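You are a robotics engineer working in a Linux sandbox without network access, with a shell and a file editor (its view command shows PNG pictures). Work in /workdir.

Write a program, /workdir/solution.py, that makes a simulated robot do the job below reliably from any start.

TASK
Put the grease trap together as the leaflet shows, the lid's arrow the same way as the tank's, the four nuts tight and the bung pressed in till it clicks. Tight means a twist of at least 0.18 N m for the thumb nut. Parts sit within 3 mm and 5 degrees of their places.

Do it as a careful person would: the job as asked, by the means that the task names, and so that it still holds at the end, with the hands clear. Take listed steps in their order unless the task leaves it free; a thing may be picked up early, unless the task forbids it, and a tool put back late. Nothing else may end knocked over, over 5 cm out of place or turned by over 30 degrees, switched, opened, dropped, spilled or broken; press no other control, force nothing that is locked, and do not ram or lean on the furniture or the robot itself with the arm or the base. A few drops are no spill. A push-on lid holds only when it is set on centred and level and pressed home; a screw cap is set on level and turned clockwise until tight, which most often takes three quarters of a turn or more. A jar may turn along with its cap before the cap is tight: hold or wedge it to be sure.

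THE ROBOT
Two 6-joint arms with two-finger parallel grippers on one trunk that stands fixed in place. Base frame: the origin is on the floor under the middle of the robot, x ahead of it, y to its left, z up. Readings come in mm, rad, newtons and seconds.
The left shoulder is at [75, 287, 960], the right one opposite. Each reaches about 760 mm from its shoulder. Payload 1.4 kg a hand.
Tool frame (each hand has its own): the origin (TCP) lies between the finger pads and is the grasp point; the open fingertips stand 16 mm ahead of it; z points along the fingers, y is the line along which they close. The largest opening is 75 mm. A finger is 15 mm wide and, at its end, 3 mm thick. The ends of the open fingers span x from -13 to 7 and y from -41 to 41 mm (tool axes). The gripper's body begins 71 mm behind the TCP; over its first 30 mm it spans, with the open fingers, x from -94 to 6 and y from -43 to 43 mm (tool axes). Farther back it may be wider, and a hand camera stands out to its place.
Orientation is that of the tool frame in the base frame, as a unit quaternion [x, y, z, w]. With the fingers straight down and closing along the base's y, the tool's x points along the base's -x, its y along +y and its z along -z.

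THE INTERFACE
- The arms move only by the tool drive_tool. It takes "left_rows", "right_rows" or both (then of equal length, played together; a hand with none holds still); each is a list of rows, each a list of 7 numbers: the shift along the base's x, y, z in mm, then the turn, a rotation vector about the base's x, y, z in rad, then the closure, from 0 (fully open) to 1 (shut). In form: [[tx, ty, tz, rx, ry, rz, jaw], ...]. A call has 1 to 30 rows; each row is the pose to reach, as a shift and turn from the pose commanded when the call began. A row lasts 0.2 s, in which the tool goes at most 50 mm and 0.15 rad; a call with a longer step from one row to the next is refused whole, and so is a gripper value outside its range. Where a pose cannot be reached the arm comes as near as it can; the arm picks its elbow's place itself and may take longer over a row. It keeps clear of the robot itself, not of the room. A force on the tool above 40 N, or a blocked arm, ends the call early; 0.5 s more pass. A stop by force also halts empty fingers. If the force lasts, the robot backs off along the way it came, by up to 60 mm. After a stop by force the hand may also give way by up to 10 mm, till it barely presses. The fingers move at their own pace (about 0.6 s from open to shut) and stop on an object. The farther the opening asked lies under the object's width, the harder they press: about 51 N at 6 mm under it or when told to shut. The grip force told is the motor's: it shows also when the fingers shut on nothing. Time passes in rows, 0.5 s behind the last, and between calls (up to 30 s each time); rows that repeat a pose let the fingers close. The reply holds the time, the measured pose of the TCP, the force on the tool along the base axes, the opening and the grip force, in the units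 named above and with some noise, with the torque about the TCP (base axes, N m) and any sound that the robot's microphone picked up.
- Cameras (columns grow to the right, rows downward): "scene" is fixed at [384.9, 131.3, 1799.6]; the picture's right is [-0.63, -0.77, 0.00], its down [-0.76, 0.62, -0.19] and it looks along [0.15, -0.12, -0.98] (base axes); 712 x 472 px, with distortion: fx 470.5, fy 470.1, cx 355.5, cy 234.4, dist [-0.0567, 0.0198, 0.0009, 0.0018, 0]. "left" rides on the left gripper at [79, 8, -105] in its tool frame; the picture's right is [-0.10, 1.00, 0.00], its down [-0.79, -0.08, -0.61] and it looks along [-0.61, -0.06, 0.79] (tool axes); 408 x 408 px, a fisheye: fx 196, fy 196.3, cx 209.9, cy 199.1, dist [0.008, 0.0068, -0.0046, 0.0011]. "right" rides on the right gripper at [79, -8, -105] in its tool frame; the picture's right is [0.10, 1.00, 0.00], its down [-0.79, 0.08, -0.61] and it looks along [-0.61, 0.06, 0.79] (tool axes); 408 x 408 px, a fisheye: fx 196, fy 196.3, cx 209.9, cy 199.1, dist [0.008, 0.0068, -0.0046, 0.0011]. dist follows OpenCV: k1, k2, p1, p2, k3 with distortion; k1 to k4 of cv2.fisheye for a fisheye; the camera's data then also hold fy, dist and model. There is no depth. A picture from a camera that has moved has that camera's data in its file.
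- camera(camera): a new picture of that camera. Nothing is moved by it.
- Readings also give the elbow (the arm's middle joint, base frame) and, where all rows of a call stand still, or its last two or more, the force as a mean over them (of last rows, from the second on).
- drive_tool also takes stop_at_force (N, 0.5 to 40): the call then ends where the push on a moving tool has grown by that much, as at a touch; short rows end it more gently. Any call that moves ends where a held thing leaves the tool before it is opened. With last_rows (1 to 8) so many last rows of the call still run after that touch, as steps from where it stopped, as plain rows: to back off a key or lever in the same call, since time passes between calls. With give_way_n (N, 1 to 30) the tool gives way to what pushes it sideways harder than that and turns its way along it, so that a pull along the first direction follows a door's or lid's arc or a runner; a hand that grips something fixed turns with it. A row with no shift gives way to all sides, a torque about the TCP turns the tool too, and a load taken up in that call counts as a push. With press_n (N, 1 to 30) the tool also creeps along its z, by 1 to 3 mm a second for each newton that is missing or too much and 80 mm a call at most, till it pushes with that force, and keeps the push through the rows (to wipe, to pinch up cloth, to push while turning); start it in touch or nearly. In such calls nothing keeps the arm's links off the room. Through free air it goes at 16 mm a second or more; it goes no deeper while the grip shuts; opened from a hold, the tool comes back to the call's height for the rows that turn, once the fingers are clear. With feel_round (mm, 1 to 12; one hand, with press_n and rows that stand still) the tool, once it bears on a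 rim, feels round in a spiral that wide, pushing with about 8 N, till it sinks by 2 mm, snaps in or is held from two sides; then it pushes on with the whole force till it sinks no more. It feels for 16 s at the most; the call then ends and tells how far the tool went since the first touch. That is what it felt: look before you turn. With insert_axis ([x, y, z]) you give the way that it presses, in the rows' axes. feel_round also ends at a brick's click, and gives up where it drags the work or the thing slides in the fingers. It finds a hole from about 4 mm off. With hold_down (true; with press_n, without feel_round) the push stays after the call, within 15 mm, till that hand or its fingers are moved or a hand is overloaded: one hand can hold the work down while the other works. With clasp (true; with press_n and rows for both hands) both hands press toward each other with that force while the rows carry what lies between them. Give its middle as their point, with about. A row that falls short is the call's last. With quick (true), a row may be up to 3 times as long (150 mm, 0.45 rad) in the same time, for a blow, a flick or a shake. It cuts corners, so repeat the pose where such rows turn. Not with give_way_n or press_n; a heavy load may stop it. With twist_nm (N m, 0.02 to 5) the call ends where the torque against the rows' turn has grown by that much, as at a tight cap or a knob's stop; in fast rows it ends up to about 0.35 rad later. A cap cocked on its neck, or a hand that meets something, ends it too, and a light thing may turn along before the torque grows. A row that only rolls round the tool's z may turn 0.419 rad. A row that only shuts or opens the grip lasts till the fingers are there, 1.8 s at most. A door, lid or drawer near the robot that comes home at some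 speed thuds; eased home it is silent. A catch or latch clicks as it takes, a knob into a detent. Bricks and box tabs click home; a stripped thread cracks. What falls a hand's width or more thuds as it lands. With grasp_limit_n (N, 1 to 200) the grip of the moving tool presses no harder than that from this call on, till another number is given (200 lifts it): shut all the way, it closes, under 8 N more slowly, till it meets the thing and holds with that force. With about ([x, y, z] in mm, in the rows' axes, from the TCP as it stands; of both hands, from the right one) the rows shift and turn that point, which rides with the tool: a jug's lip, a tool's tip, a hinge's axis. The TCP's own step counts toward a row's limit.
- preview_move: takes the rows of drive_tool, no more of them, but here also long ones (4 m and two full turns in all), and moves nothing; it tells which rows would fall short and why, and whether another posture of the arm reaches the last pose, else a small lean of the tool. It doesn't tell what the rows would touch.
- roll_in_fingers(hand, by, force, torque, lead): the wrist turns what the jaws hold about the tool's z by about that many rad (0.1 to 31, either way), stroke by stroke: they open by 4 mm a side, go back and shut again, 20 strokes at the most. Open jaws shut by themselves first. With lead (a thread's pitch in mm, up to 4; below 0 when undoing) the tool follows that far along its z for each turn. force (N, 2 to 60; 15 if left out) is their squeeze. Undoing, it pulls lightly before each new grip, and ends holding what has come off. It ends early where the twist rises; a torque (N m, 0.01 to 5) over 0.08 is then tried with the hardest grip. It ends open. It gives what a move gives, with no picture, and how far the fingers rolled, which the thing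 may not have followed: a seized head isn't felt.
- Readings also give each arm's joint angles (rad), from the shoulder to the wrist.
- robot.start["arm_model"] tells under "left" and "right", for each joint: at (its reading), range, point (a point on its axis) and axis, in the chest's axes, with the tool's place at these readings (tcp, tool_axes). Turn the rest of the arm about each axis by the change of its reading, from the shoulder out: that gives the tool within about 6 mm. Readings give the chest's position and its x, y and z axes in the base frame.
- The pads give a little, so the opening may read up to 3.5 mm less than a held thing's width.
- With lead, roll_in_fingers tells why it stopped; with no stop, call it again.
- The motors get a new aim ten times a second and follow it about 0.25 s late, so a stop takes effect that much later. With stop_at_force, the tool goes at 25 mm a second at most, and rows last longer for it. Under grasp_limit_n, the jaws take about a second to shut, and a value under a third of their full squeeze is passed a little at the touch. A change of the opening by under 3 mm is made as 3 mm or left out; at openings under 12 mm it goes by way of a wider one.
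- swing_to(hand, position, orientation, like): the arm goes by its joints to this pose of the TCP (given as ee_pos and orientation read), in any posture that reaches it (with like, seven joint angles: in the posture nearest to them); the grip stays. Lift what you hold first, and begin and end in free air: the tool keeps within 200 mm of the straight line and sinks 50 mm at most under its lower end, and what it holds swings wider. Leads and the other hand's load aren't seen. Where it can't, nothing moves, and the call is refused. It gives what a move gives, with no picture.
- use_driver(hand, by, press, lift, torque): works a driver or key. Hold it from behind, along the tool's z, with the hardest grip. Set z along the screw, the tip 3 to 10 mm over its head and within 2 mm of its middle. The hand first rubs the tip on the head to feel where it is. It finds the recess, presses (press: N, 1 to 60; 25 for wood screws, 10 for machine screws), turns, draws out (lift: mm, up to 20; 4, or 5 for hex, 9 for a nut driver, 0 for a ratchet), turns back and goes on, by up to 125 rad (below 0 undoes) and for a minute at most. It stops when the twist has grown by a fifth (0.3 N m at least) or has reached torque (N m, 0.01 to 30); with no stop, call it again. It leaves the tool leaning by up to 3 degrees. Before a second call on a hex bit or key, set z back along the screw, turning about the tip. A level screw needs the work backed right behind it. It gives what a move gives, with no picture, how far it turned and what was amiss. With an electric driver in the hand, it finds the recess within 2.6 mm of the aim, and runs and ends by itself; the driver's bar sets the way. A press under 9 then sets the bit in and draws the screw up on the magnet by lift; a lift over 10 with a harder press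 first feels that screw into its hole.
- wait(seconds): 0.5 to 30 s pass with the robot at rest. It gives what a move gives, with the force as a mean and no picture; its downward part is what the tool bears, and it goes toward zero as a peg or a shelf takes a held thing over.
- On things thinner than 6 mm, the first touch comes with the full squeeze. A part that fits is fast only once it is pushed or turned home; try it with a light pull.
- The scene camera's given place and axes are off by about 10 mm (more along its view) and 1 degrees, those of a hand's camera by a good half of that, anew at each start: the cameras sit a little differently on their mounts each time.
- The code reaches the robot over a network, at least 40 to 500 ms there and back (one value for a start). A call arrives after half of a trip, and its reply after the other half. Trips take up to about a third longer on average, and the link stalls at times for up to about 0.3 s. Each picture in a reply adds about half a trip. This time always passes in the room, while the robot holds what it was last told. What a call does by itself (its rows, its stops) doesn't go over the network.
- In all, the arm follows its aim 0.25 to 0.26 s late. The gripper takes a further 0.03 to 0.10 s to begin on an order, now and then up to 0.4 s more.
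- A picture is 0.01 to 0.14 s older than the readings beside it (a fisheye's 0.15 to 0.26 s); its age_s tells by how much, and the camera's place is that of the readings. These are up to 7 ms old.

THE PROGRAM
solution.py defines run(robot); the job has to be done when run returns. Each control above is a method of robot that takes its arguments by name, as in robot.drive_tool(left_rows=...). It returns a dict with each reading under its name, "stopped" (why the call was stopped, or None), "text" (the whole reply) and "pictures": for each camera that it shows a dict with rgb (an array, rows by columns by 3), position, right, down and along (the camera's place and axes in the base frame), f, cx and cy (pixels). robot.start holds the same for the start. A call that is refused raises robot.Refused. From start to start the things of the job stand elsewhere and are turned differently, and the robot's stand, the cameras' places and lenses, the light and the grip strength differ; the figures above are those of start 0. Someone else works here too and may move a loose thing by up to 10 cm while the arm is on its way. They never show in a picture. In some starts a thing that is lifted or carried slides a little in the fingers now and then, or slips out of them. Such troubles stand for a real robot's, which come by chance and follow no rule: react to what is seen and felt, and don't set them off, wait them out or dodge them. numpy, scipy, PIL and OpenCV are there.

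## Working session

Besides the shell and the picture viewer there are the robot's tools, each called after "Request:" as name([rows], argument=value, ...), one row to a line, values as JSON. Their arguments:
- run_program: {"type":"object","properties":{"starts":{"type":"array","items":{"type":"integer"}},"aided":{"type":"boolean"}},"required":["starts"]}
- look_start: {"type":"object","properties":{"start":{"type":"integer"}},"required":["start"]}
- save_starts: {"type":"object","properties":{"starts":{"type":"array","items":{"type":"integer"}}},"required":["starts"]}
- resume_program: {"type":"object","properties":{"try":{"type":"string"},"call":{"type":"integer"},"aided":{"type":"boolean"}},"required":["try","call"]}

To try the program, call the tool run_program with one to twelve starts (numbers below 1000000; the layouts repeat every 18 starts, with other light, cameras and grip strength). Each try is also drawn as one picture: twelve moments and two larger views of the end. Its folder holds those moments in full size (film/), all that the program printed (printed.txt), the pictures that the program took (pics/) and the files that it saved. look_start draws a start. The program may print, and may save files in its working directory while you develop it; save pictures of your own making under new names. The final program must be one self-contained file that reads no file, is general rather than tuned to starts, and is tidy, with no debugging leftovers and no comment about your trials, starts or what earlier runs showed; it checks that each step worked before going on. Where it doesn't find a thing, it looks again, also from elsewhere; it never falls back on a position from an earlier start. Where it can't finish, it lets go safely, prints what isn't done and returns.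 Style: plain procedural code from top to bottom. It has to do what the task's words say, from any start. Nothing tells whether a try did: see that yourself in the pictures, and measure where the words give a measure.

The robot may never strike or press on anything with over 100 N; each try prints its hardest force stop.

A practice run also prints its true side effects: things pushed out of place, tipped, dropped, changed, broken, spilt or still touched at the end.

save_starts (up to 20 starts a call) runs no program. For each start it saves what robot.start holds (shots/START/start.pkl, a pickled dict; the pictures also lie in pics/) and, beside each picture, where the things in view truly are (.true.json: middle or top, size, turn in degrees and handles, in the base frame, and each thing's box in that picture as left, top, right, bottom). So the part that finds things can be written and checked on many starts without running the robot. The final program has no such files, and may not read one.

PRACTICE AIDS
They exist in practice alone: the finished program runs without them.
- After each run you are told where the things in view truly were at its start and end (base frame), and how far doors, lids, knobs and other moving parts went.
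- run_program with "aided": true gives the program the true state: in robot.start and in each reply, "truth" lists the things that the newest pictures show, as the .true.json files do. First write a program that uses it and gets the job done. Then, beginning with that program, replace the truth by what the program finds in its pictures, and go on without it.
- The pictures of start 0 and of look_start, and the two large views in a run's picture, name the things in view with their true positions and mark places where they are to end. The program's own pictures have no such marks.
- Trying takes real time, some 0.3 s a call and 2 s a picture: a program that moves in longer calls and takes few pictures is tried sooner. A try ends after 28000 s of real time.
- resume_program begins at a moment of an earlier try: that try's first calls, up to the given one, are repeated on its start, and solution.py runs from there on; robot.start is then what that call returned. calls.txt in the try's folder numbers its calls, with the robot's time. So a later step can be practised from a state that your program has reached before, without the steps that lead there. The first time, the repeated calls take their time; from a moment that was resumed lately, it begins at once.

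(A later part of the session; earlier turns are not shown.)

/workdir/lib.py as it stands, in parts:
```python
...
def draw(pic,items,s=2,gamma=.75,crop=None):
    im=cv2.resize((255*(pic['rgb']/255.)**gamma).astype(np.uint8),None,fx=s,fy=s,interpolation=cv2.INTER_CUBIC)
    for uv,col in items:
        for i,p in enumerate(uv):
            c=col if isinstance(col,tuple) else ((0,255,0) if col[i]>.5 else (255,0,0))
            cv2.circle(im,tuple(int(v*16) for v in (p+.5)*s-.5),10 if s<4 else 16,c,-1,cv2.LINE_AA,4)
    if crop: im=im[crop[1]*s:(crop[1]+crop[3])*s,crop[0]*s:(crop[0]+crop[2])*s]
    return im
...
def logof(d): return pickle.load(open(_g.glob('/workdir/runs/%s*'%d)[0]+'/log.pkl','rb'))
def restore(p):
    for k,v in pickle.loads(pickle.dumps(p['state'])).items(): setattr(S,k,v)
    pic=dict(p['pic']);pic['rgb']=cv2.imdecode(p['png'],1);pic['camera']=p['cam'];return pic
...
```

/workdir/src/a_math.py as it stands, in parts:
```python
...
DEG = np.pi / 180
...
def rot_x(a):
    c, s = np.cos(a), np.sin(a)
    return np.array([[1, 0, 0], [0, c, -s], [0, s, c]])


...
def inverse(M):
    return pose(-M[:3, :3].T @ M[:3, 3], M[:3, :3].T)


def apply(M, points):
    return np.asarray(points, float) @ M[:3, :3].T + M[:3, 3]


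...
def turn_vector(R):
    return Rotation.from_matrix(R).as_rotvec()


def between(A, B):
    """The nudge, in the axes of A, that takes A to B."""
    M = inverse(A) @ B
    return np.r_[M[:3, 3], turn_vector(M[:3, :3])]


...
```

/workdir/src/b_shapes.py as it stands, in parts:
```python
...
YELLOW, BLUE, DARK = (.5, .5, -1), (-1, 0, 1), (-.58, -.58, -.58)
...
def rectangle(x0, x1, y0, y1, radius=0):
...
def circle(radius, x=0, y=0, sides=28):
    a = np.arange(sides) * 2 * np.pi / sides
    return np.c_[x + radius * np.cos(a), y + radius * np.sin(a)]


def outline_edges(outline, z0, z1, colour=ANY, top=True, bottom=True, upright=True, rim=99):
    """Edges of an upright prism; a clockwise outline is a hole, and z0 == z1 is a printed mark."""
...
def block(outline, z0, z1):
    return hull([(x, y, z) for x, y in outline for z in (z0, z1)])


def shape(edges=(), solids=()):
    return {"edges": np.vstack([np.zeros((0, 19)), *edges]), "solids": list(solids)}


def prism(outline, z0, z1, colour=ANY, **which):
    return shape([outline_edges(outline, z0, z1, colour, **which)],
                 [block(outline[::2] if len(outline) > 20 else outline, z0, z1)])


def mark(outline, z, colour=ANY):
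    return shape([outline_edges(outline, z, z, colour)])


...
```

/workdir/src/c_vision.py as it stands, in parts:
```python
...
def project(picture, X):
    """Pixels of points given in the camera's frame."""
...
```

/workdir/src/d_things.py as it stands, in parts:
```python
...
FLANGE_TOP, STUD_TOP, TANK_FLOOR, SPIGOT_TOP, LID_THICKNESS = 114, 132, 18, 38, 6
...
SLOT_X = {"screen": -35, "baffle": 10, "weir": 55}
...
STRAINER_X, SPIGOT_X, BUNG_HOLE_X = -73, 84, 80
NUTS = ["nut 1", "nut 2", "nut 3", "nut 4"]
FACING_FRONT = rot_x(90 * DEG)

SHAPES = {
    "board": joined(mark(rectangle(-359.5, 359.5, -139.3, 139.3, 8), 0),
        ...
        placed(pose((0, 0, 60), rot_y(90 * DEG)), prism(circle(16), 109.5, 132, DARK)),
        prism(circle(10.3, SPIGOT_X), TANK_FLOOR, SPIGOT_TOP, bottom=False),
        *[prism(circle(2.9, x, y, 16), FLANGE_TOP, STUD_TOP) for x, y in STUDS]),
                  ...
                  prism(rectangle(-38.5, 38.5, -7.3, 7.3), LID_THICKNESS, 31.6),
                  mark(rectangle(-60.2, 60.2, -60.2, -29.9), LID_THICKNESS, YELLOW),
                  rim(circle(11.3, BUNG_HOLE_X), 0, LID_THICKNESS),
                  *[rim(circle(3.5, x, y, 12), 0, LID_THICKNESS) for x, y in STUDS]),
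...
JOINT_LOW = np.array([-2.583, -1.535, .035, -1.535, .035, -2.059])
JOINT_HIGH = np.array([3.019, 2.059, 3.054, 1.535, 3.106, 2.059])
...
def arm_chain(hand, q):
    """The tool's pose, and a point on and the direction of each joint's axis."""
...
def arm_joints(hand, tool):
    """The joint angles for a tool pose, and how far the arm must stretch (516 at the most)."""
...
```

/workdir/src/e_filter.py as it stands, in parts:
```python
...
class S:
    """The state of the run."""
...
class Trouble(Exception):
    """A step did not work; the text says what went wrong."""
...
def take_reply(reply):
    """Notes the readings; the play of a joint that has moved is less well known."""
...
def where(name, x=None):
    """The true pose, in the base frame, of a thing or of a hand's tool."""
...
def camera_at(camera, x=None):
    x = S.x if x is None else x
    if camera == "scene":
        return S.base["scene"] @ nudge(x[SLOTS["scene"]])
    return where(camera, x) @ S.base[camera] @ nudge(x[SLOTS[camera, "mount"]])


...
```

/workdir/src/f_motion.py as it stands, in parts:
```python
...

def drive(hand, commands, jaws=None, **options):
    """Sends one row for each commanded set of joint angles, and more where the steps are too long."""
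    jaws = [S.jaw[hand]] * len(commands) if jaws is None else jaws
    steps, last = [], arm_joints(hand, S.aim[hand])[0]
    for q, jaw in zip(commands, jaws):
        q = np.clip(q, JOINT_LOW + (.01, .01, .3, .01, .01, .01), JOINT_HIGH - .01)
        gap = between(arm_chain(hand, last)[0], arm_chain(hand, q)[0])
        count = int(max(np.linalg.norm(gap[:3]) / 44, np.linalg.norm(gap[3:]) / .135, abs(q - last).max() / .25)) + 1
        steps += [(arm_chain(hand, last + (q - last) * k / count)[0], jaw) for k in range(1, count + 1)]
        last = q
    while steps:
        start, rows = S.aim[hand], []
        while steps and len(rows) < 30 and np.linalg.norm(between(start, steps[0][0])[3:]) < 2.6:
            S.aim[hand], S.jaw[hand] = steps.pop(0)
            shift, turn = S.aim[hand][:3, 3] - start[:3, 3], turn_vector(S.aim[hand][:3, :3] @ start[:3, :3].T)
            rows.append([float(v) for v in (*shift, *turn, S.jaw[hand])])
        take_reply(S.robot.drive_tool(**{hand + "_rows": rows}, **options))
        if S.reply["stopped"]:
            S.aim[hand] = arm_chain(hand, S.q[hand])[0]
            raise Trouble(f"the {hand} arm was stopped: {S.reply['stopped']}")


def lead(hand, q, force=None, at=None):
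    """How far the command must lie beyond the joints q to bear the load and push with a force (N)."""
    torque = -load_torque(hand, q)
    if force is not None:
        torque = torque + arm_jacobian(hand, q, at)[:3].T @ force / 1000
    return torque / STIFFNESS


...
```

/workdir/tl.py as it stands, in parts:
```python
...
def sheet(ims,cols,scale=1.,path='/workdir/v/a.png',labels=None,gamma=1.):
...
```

```bash
cd /workdir; grep -h "cmd" runs/025*/dev.txt | cut -c1-230 | head -30; echo; grep -h "turned\|back" runs/023*/dev.txt | cut -c1-220 | tail -16; cat runs/023*/printed.txt | tail -5
```

```text
[288] 200 cmd 24.64 is 25.91 nut -130.00 -87.00 0.39 0.18 [ -5.4  -0.5   2.2 -13.9 -39.3 -98.6] F [ 7.1 -4.4  1.1] T [ 4. 15. 11.] open 26.40 grip 56.20 lag [ -5.4 -14.1   7.2  -4.8 -11.1 -30.6]
[290] 200 cmd 20.63 is 22.01 nut -134.00 -87.00 0.36 0.17 [ -5.7   1.4  -1.2  -9.7 -40.8 -97.9] F [ 3.  -0.7  1.7] T [-3. 19. 18.] open 26.40 grip 56.10 lag [ -6.2 -12.4   1.4   2.6 -12.5 -30.6]
[292] 200 cmd 16.62 is 18.33 nut -138.00 -87.00 0.44 0.22 [ -5.6   3.   -4.2  -5.7 -41.1 -97.5] F [-0.3 -0.2 -2.9] T [-10.  -2.  25.] open 26.40 grip 55.50 lag [ -6.6 -18.1  -7.9  -2.6 -14.9 -37.3]
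[294] 200 cmd 12.61 is 14.42 nut -142.00 -87.00 0.40 0.27 [ -5.9   4.5  -7.1  -1.7 -42.2 -97.2] F [ 5.3 -4.2  2.7] T [17. 15. 32.] open 26.40 grip 55.70 lag [ -7.  -13.9   4.3  -1.  -17.1 -38.4]
[296] 200 cmd 8.59 is 10.19 nut -146.00 -87.00 0.46 0.34 [ -5.8   6.6 -11.    3.4 -42.6 -96.9] F [ 0.  -0.6 -3.1] T [ 5. -6. 32.] open 26.40 grip 55.50 lag [ -6.  -16.5 -15.3   5.1 -13.2 -33.9]
[298] 200 cmd 4.58 is 6.39 nut -150.00 -87.00 0.46 0.39 [ -5.8   8.1 -13.8   7.4 -42.7 -96.8] F [ 2.3 -2.3 -3.1] T [  8. -13.  32.] open 26.40 grip 56.60 lag [ -6.7 -18.5 -10.    0.1 -16.2 -38.1]
[300] 200 cmd 0.57 is 2.59 nut -154.00 -87.00 0.56 0.44 [ -5.9   9.4 -16.3  10.9 -43.3 -96.8] F [ 5.1 -4.9  1.3] T [39. 23. 45.] open 26.40 grip 55.80 lag [ -8.  -14.1  -9.    2.6 -21.8 -42.4]
[302] 200 cmd -3.44 is -1.28 nut -158.00 -87.00 0.84 0.50 [ -5.9  11.2 -19.6  15.4 -43.1 -97. ] F [ 0.7 -3.1 -4.3] T [ 23. -14.  46.] open 26.40 grip 56.00 lag [ -7.8  -9.7 -21.6  18.  -22.1 -44.5]
[304] 200 cmd -7.45 is -5.44 nut -162.00 -87.00 0.94 0.57 [ -5.8  13.1 -23.1  20.1 -42.6 -97.3] F [-0.3 -1.3  0.1] T [13. -8. 44.] open 26.40 grip 55.90 lag [ -7.9   0.  -20.2  16.9 -20.7 -42.3]
[306] 200 cmd -11.46 is -9.62 nut -166.00 -87.00 0.84 0.63 [ -5.5  15.  -26.7  24.8 -41.6 -97.8] F [-9.4  0.9 -0.7] T [ -5. -41.  41.] open 26.40 grip 56.30 lag [ -8.    1.6 -13.8  10.6 -20.1 -39.1]
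[308] 200 cmd -15.47 is -13.52 nut -170.00 -87.00 1.01 0.70 [ -5.5  16.8 -30.   29.2 -41.4 -98.4] F [ 2.9 -2.8 -1.8] T [22. 22. 42.] open 26.40 grip 55.90 lag [ -7.9  -5.6 -21.2  17.8 -20.2 -41.4]
[310] 200 cmd -19.48 is -17.31 nut -174.00 -87.00 1.25 0.77 [ -5.3  18.8 -33.9  34.  -40.2 -99.1] F [-3.4  0.2  0.2] T [14. 24. 28.] open 26.40 grip 56.10 lag [ -7.4  11.  -17.9  14.9 -20.2 -44.2]
[312] 200 cmd -23.49 is -21.31 nut -178.00 -87.00 1.14 0.84 [ -5.   20.9 -37.8  38.7 -38.8 -99.9] F [ 1.9 -3.2  0.6] T [32.  9. 42.] open 26.40 grip 56.20 lag [ -7.2   9.1 -13.3  11.1 -19.9 -44. ]
[314] 200 cmd -27.50 is -25.11 nut 179.00 -87.00 1.47 0.91 [  -4.8   22.8  -41.3   43.1  -37.7 -100.8] F [ 0.2 -1.2  1.1] T [21. 23. 34.] open 26.40 grip 56.10 lag [ -7.5  11.3 -18.1  16.4 -20.4 -48. ]
[316] 200 cmd -31.51 is -29.27 nut 174.00 -87.00 1.23 0.97 [  -4.4   24.7  -45.    47.5  -35.7 -101.8] F [-8.2  0.2  0.3] T [17.  4. 42.] open 26.40 grip 55.70 lag [ -8.6   7.5 -12.4  11.3 -22.2 -46. ]
[318] 200 cmd -35.52 is -32.96 nut 171.00 -87.00 2.05 1.04 [  -4.3   26.8  -48.7   52.   -34.7 -102.9] F [-2.9 -0.5  1.1] T [20. 29. 33.] open 26.40 grip 55.90 lag [ -8.   14.3 -25.1  24.  -21.6 -52.2]
[320] 200 cmd -39.53 is -35.51 nut 169.00 -87.00 1.94 1.10 [  -3.8   28.5  -52.1   55.1  -32.5 -103.5] F [-5.3 -0.1 -0.3] T [17.  4. 68.] open 26.40 grip 55.80 lag [ -9.6  10.1 -16.3  18.5 -31.1 -76.9]
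[322] 200 cmd -43.54 is -39.33 nut 169.00 -87.00 1.35 1.22 [  -3.3   32.3  -59.    61.6  -29.7 -104.9] F [-5.9  0.9 -0.2] T [15. 11. 67.] open 26.50 grip 56.20 lag [ -6.4   5.   -6.3   7.8 -23.9 -75.1]
[324] 200 cmd -47.56 is -43.57 nut 169.00 -87.00 1.41 1.31 [  -3.    34.8  -63.7   66.2  -27.3 -106.1] F [-4.4  0.5 -0.8] T [16. 17. 56.] open 26.70 grip 56.20 lag [ -6.4   5.9  -7.1   7.4 -24.5 -71.3]
[326] 200 cmd -51.57 is -48.12 nut 168.00 -87.00 1.50 1.40 [  -2.7   37.6  -68.8   71.   -24.8 -107.3] F [-4.8  0.4 -0.3] T [22. -5. 54.] open 26.70 grip 56.80 lag [ -6.4   6.9  -8.9   8.4 -23.3 -62.8]

[259] turned [1.8 1.8 0. ] open 27.00 grip 12.40 lag [-4.4 22.2 -6.3  7.2 -4.5 -9.4] [16.4 -3.6  2.7] [ 126.7  408.4 -152.9]
[261] back [1.2 0.3 0. ] t 6.50
[262] turned [1.1 0.2 0. ] open 27.40 grip 11.60 lag [ -5.   25.6  -6.9   8.8  -1.5 -15.2] [18.6 -4.   3. ] [ 146.8  464.5 -178.2]
[264] back [0.5 0.8 0. ] t 6.50
[265] turned [1.4 0.6 0. ] open 27.00 grip 9.80 lag [ -4.8  26.7 -10.3  10.8  -0.4 -12.9] [22.  -5.   4.2] [ 182.6  549.4 -207. ]
[267] back [0.9 0.  0. ] t 6.40
[268] turned [1.3 0.2 0. ] open 26.90 grip 10.20 lag [ -4.   32.3 -17.5  16.6   1.9 -11.4] [30.5 -7.5  6.7] [ 271.1  764.8 -282.9]
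[270] back [1.1 0.6 0. ] t 6.30
[271] turned [1.4 2.2 0. ] open 27.20 grip 12.10 lag [ -4.6  23.9 -11.   11.6  -0.   -9.4] [21.1 -4.8  4.2] [ 176.6  524.7 -195.8]
[273] back [0.5 1.2 0. ] t 6.70
[274] turned [0.5 1.1 0. ] open 27.20 grip 10.00 lag [-4.5 21.3  5.2  0.1  1.2 -9.9] [ 5.9 -0.7 -1.5] [ 24.4 142.8 -58.3]
[276] back [1.7 0.3 0. ] t 6.70
[277] turned [1.  1.2 0. ] open 26.90 grip 9.30 lag [-5.1 20.3 -1.   3.7 -1.1 -9.4] [10.9 -2.   0.6] [  72.2  267.4 -102.3]
[279] back [1.2 0.7 0. ] t 6.50
[280] turned [1.2 1.5 0. ] open 27.20 grip 11.20 lag [ -5.1  25.3 -11.5  15.2   2.2 -28.4] [22.4 -4.6  4.5] [ 185.4  558.5 -228.5]
[282] back [0.1 0.5 0. ] t 6.50
```

```bash
cd /workdir; cat > s20.py <<'EOF'
import re,glob,collections,numpy as np
d=collections.defaultdict(list)
for f in glob.glob('runs/01[2-9]*/dev.txt')+glob.glob('runs/02*/dev.txt'):
    for l in open(f):
        m=re.match(r'\[\d+\]   see (\w+) (nut|\w+)(?: \d)? (True|False) (\d+) ([\d.]+)',l)
        if m: d[m[2]].append((int(m[4]),float(m[5])))
for k,v in d.items():
    v=np.array(v);print(k,len(v),'count',np.quantile(v[:,0],[.05,.5]),'match',np.quantile(v[:,1],[0,.05,.25,.5,.9]).round(2))
EOF
python3 s20.py; cat s17.py; grep -h "truth pipe" runs/016_start11/dev.txt
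```

```text
board 173 count [17. 73.] match [0.48 0.8  0.85 0.87 0.9 ]
left 45 count [ 90.2 122. ] match [0.81 0.83 0.85 0.86 0.9 ]
tank 273 count [106.2 303. ] match [0.49 0.68 0.77 0.83 0.87]
strainer 16 count [66. 89.] match [0.71 0.75 0.78 0.8  0.84]
bung 19 count [24. 30.] match [0.7  0.7  0.76 0.79 0.84]
screen 21 count [20. 32.] match [0.35 0.38 0.79 0.81 0.89]
baffle 18 count [21.65 38.  ] match [0.62 0.71 0.84 0.9  0.92]
weir 17 count [20.4 32. ] match [0.69 0.77 0.86 0.91 0.91]
nut 83 count [19. 46.] match [0.56 0.74 0.84 0.87 0.91]
pipe 13 count [16.6 42. ] match [0.76 0.76 0.78 0.8  0.84]
lid 61 count [ 95. 174.] match [0.51 0.56 0.79 0.81 0.89]
right 22 count [125.05 126.  ] match [0.84 0.84 0.85 0.87 0.89]
from lib import *
np.set_printoptions(precision=1,suppress=True,linewidth=200)
ims=[];L=logof('016_start11');P={p['n']:p for p in L['pics']}
for name,ns in (('screen',(17,19,21,25,30,35,41,43)),('baffle',(58,60,62,64,66,68)),('weir',(85,87,89,91,93,95))):
    restore(P[ns[0]]);L0=local_pose(name)
    for n in ns:
        pic=restore(P[n]);put(name,'right',where('right')@L0,np.zeros(6))
        fr=inverse(L0)@pose(PAD)
        loosen(name,(.7,.3,.7,.5*DEG,.7*DEG,.5*DEG),fr)
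        loosen(name,(1.5,.1,1.5,.1*DEG,2*DEG,.1*DEG),fr)
        loosen(name,(0,0,9,0,0,0))
        fit,seen,H=try_fit(pic,name)
        print(name,n,fit['count'],'%.2f'%fit['match'],between(seen,fit['pose'])*(1,1,1,57,57,57))
        if n in (17,25,30,60,87,58): ims.append(draw(pic,[(fit['samples']['uv'],fit['matches'])],4,crop=(175,40,65,230)))
sheet(ims,6)
[131]   truth pipe [ 325.4 -115.2    0. ] yaw 0.00 tilt 0 | belief [ 325.9 -115.7    0.3] yaw 0.0 tilt 0.3
[133]   truth pipe [ 325.4 -115.2    0. ] yaw 0.00 tilt 0 | belief [ 325.7 -115.8    0.2] yaw -0.0 tilt 0.4
[135]   truth pipe [ 325.4 -115.2    0. ] yaw 0.00 tilt 0 | belief [ 325.8 -115.6    0.2] yaw -0.1 tilt 0.5
[140]   truth pipe [ 326.5 -114.2   28. ] yaw 1.00 tilt 0 | belief [ 326.5 -114.8   29. ] yaw -90.3 tilt 0.4
[142]   truth pipe [ 84.1  -0.4 121. ] yaw 91.00 tilt 1 | belief [ 83.6  -1.3 121.3] yaw 0.0 tilt 0.7
[144]   truth pipe [85.1 -0.5 43. ] yaw 91.00 tilt 1 | belief [84.9 -1.  43.9] yaw 0.1 tilt 0.2
[147]   truth pipe [84.1  0.6 41. ] yaw 91.00 tilt 0 | belief [84.   0.1 41.7] yaw 0.0 tilt 0.2
[148]   truth pipe [84.1  0.6 41. ] yaw 91.00 tilt 0 | belief [84.   0.1 41.7] yaw 0.0 tilt 0.2
[150]   truth pipe [85.1  0.5 29. ] yaw 91.00 tilt 0 | belief [85.5  0.4 29.9] yaw -0.2 tilt 0.1
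[152]   truth pipe [85.1  0.5 18. ] yaw 91.00 tilt 0 | belief [83.9 -0.2 18.5] yaw 0.0 tilt 0.2
[155]   truth pipe [85.1  0.5 18. ] yaw 91.00 tilt 0 | belief [85.3 -0.1 20. ] yaw 0.0 tilt 1.2
```

```bash
cd /workdir; tail -1 runs/023*/dev.txt; grep -h "^\[[0-9]*\] ==" runs/016_start11/dev.txt runs/020*/dev.txt | cut -c1-80; cat runs/016_start14/dev.txt | grep -v "  see" | cut -c1-200 | head -30; cp -r src src_ctx3
```

```text
[282] end real=100
[39] == over screen t=53 real=41
[46] == done screen t=65 real=54
[64] == over baffle t=89 real=73
[71] == done baffle t=101 real=85
[91] == over weir t=128 real=103
[98] == done weir t=140 real=115
[120] == over strainer t=174 real=137
[129] == done strainer t=186 real=148
[148] == over pipe t=216 real=173
[152] == on pipe t=220 real=178
[155] == done pipe t=225 real=180
[174] == lid lifted t=257 real=198
[182] == over lid t=269 real=207
[189] == done lid t=278 real=215
[195] == done lid t=302 real=163
[218] == over stud t=338 real=184
[220] == on stud t=343 real=191
[223] == left nut t=347 real=193
[0] screen (np.float64(-24.262483579136028), 'left', np.float64(-0.2617993877991494)) [  0. -30.  75.] 45.00
[6]   truth screen [289.3  26.5   0. ] yaw 0.00 tilt 0 | belief [290.9  24.1  -0.1] yaw -0.4 tilt 0.1
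[8]   truth screen [289.3  26.5   0. ] yaw 0.00 tilt 0 | belief [290.9  24.1  -0.1] yaw -0.4 tilt 0.1
[14]   truth screen [285.7  26.2   0. ] yaw 0.00 tilt 5 | belief [290.9  24.2  -0.3] yaw -0.4 tilt 0.0
[19] lies [-10.5 -10.3  -7.6  -0.8  -0.   -0.8]
[20] shut F [ 5.2 -2.3  0.8] T [49. 81. 25.] open 7.60 grip 21.40 lag [-4.8 -5.6  8.  30.7  0.5 12.3]
[22] lifted F [-2.1  1.9 -9.4] T [60. 90. 46.] open 7.90 grip 23.60 lag [ -2.3 -28.  -53.7  48.6   9.5   4.7]
[22] EXC Traceback (most recent call last):
  File "solution.py", line 1310, in run
    try: main(robot)
         ~~~~^^^^^^^
  File "solution.py", line 1323, in run
    fit_plate(name);checkpoint('done '+name)
    ~~~~~~~~~^^^^^^
  File "solution.py", line 1183, in fit_plate
    hand = take(name, plan, 22, 3, 32)
  File "solution.py", line 1126, in take
    raise Trouble(f"the {name} is not in the fingers")
<run_path>.Trouble: the screen is not in the fingers

[22] end real=28
```

```bash
cd /workdir
python3 - <<'EOF'
import re
p='src/f_motion.py';s=open(p).read()
old=s[s.index('def drive('):s.index('def lead(')]
new='''def drive(hand, commands, jaws=None, **options):
    """Sends one row for each commanded set of joint angles, and more where the steps are too long."""
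    jaws = [S.jaw[hand]] * len(commands) if jaws is None else jaws
    steps, last, pace = [], arm_joints(hand, S.aim[hand])[0], 3 if options.get("quick") else 1
    for q, jaw in zip(commands, jaws):
        q = np.clip(q, JOINT_LOW + (.01, .01, .3, .01, .01, .01), JOINT_HIGH - .01)
        gap = between(arm_chain(hand, last)[0], arm_chain(hand, q)[0])
        size = max(np.linalg.norm(gap[:3]) / 44, np.linalg.norm(gap[3:]) / .135, abs(q - last).max() / .25)
        count = int(size / pace) + 1
        steps += [(arm_chain(hand, last + (q - last) * k / count)[0], jaw) for k in range(1, count + 1)]
        last = q
    while steps:
        start, rows = S.aim[hand], []
        while steps and len(rows) < 30 and np.linalg.norm(between(start, steps[0][0])[3:]) < 2.8:
            aim, jaw = steps.pop(0)
            shift, turn = aim[:3, 3] - start[:3, 3], turn_vector(aim[:3, :3] @ start[:3, :3].T)
            rows.append([float(v) for v in (*shift, *turn, jaw)])
        try:
            reply = S.robot.drive_tool(**{hand + "_rows": rows}, **options)
        except S.robot.Refused as refusal:
            raise Trouble(f"a move was refused: {refusal}")
        S.aim[hand], S.jaw[hand] = aim, jaw
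        take_reply(reply)
        if reply["stopped"]:
            S.aim[hand] = arm_chain(hand, S.q[hand])[0]
            raise Trouble(f"the {hand} arm was stopped: {reply['stopped']}")


'''
s=s.replace(old,new)
open(p,'w').write(s)

p='src/d_things.py';s=open(p).read()
s=s.replace('''        prism(circle(10.3, SPIGOT_X), TANK_FLOOR''','''        shape(solids=[block(rectangle(x - 5, x + 5, y - 5, y + 5), TANK_FLOOR, FLANGE_TOP - 4)
                      for x in SLOT_X.values() for y in (-57, 57)]),
        prism(circle(10.3, SPIGOT_X), TANK_FLOOR''')
s=s.replace('''FACING_FRONT = rot_x(90 * DEG)
''','''FACING_FRONT = rot_x(90 * DEG)
LID_LABEL = mark(rectangle(-60.2, 60.2, -60.2, -29.9), LID_THICKNESS, YELLOW)
''').replace('''                  mark(rectangle(-60.2, 60.2, -60.2, -29.9), LID_THICKNESS, YELLOW),
''','''                  LID_LABEL,
''')
open(p,'w').write(s)
EOF
cat > s21.py <<'EOF'
from lib import *
L=logof('016_start11');P={p['n']:p for p in L['pics']}
print(list(P))
ims=[]
for n in (4,35,46,71):
    if n in P:
        pic=restore(P[n]);M=inverse(camera_at(pic['camera']))@where('tank')
        E=np.vstack([outline_edges(rectangle(x-5,x+5,y-5,y+5),18,110)[:,:3] for x in SLOT_X.values() for y in (57,)])
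        ims.append(draw(pic,[(project(pic,apply(M,E))[::2],(0,255,0))],3,.6,crop=(70,20,280,240)))
sheet(ims,2)
EOF
python3 s21.py
```

```text
[3, 5, 7, 9, 12, 14, 17, 19, 21, 25, 30, 35, 41, 43, 46, 48, 50, 52, 55, 58, 60, 62, 64, 66, 68, 71, 73, 75, 78, 82, 85, 87, 89, 91, 93, 95, 98, 100, 102, 105, 109, 112, 115, 117, 120, 122, 126, 129, 131, 133, 135, 137, 140, 142, 144, 147, 148, 150, 152, 155, 158, 160, 162, 164, 168, 171, 174, 176, 178, 182, 184, 186, 189]
```

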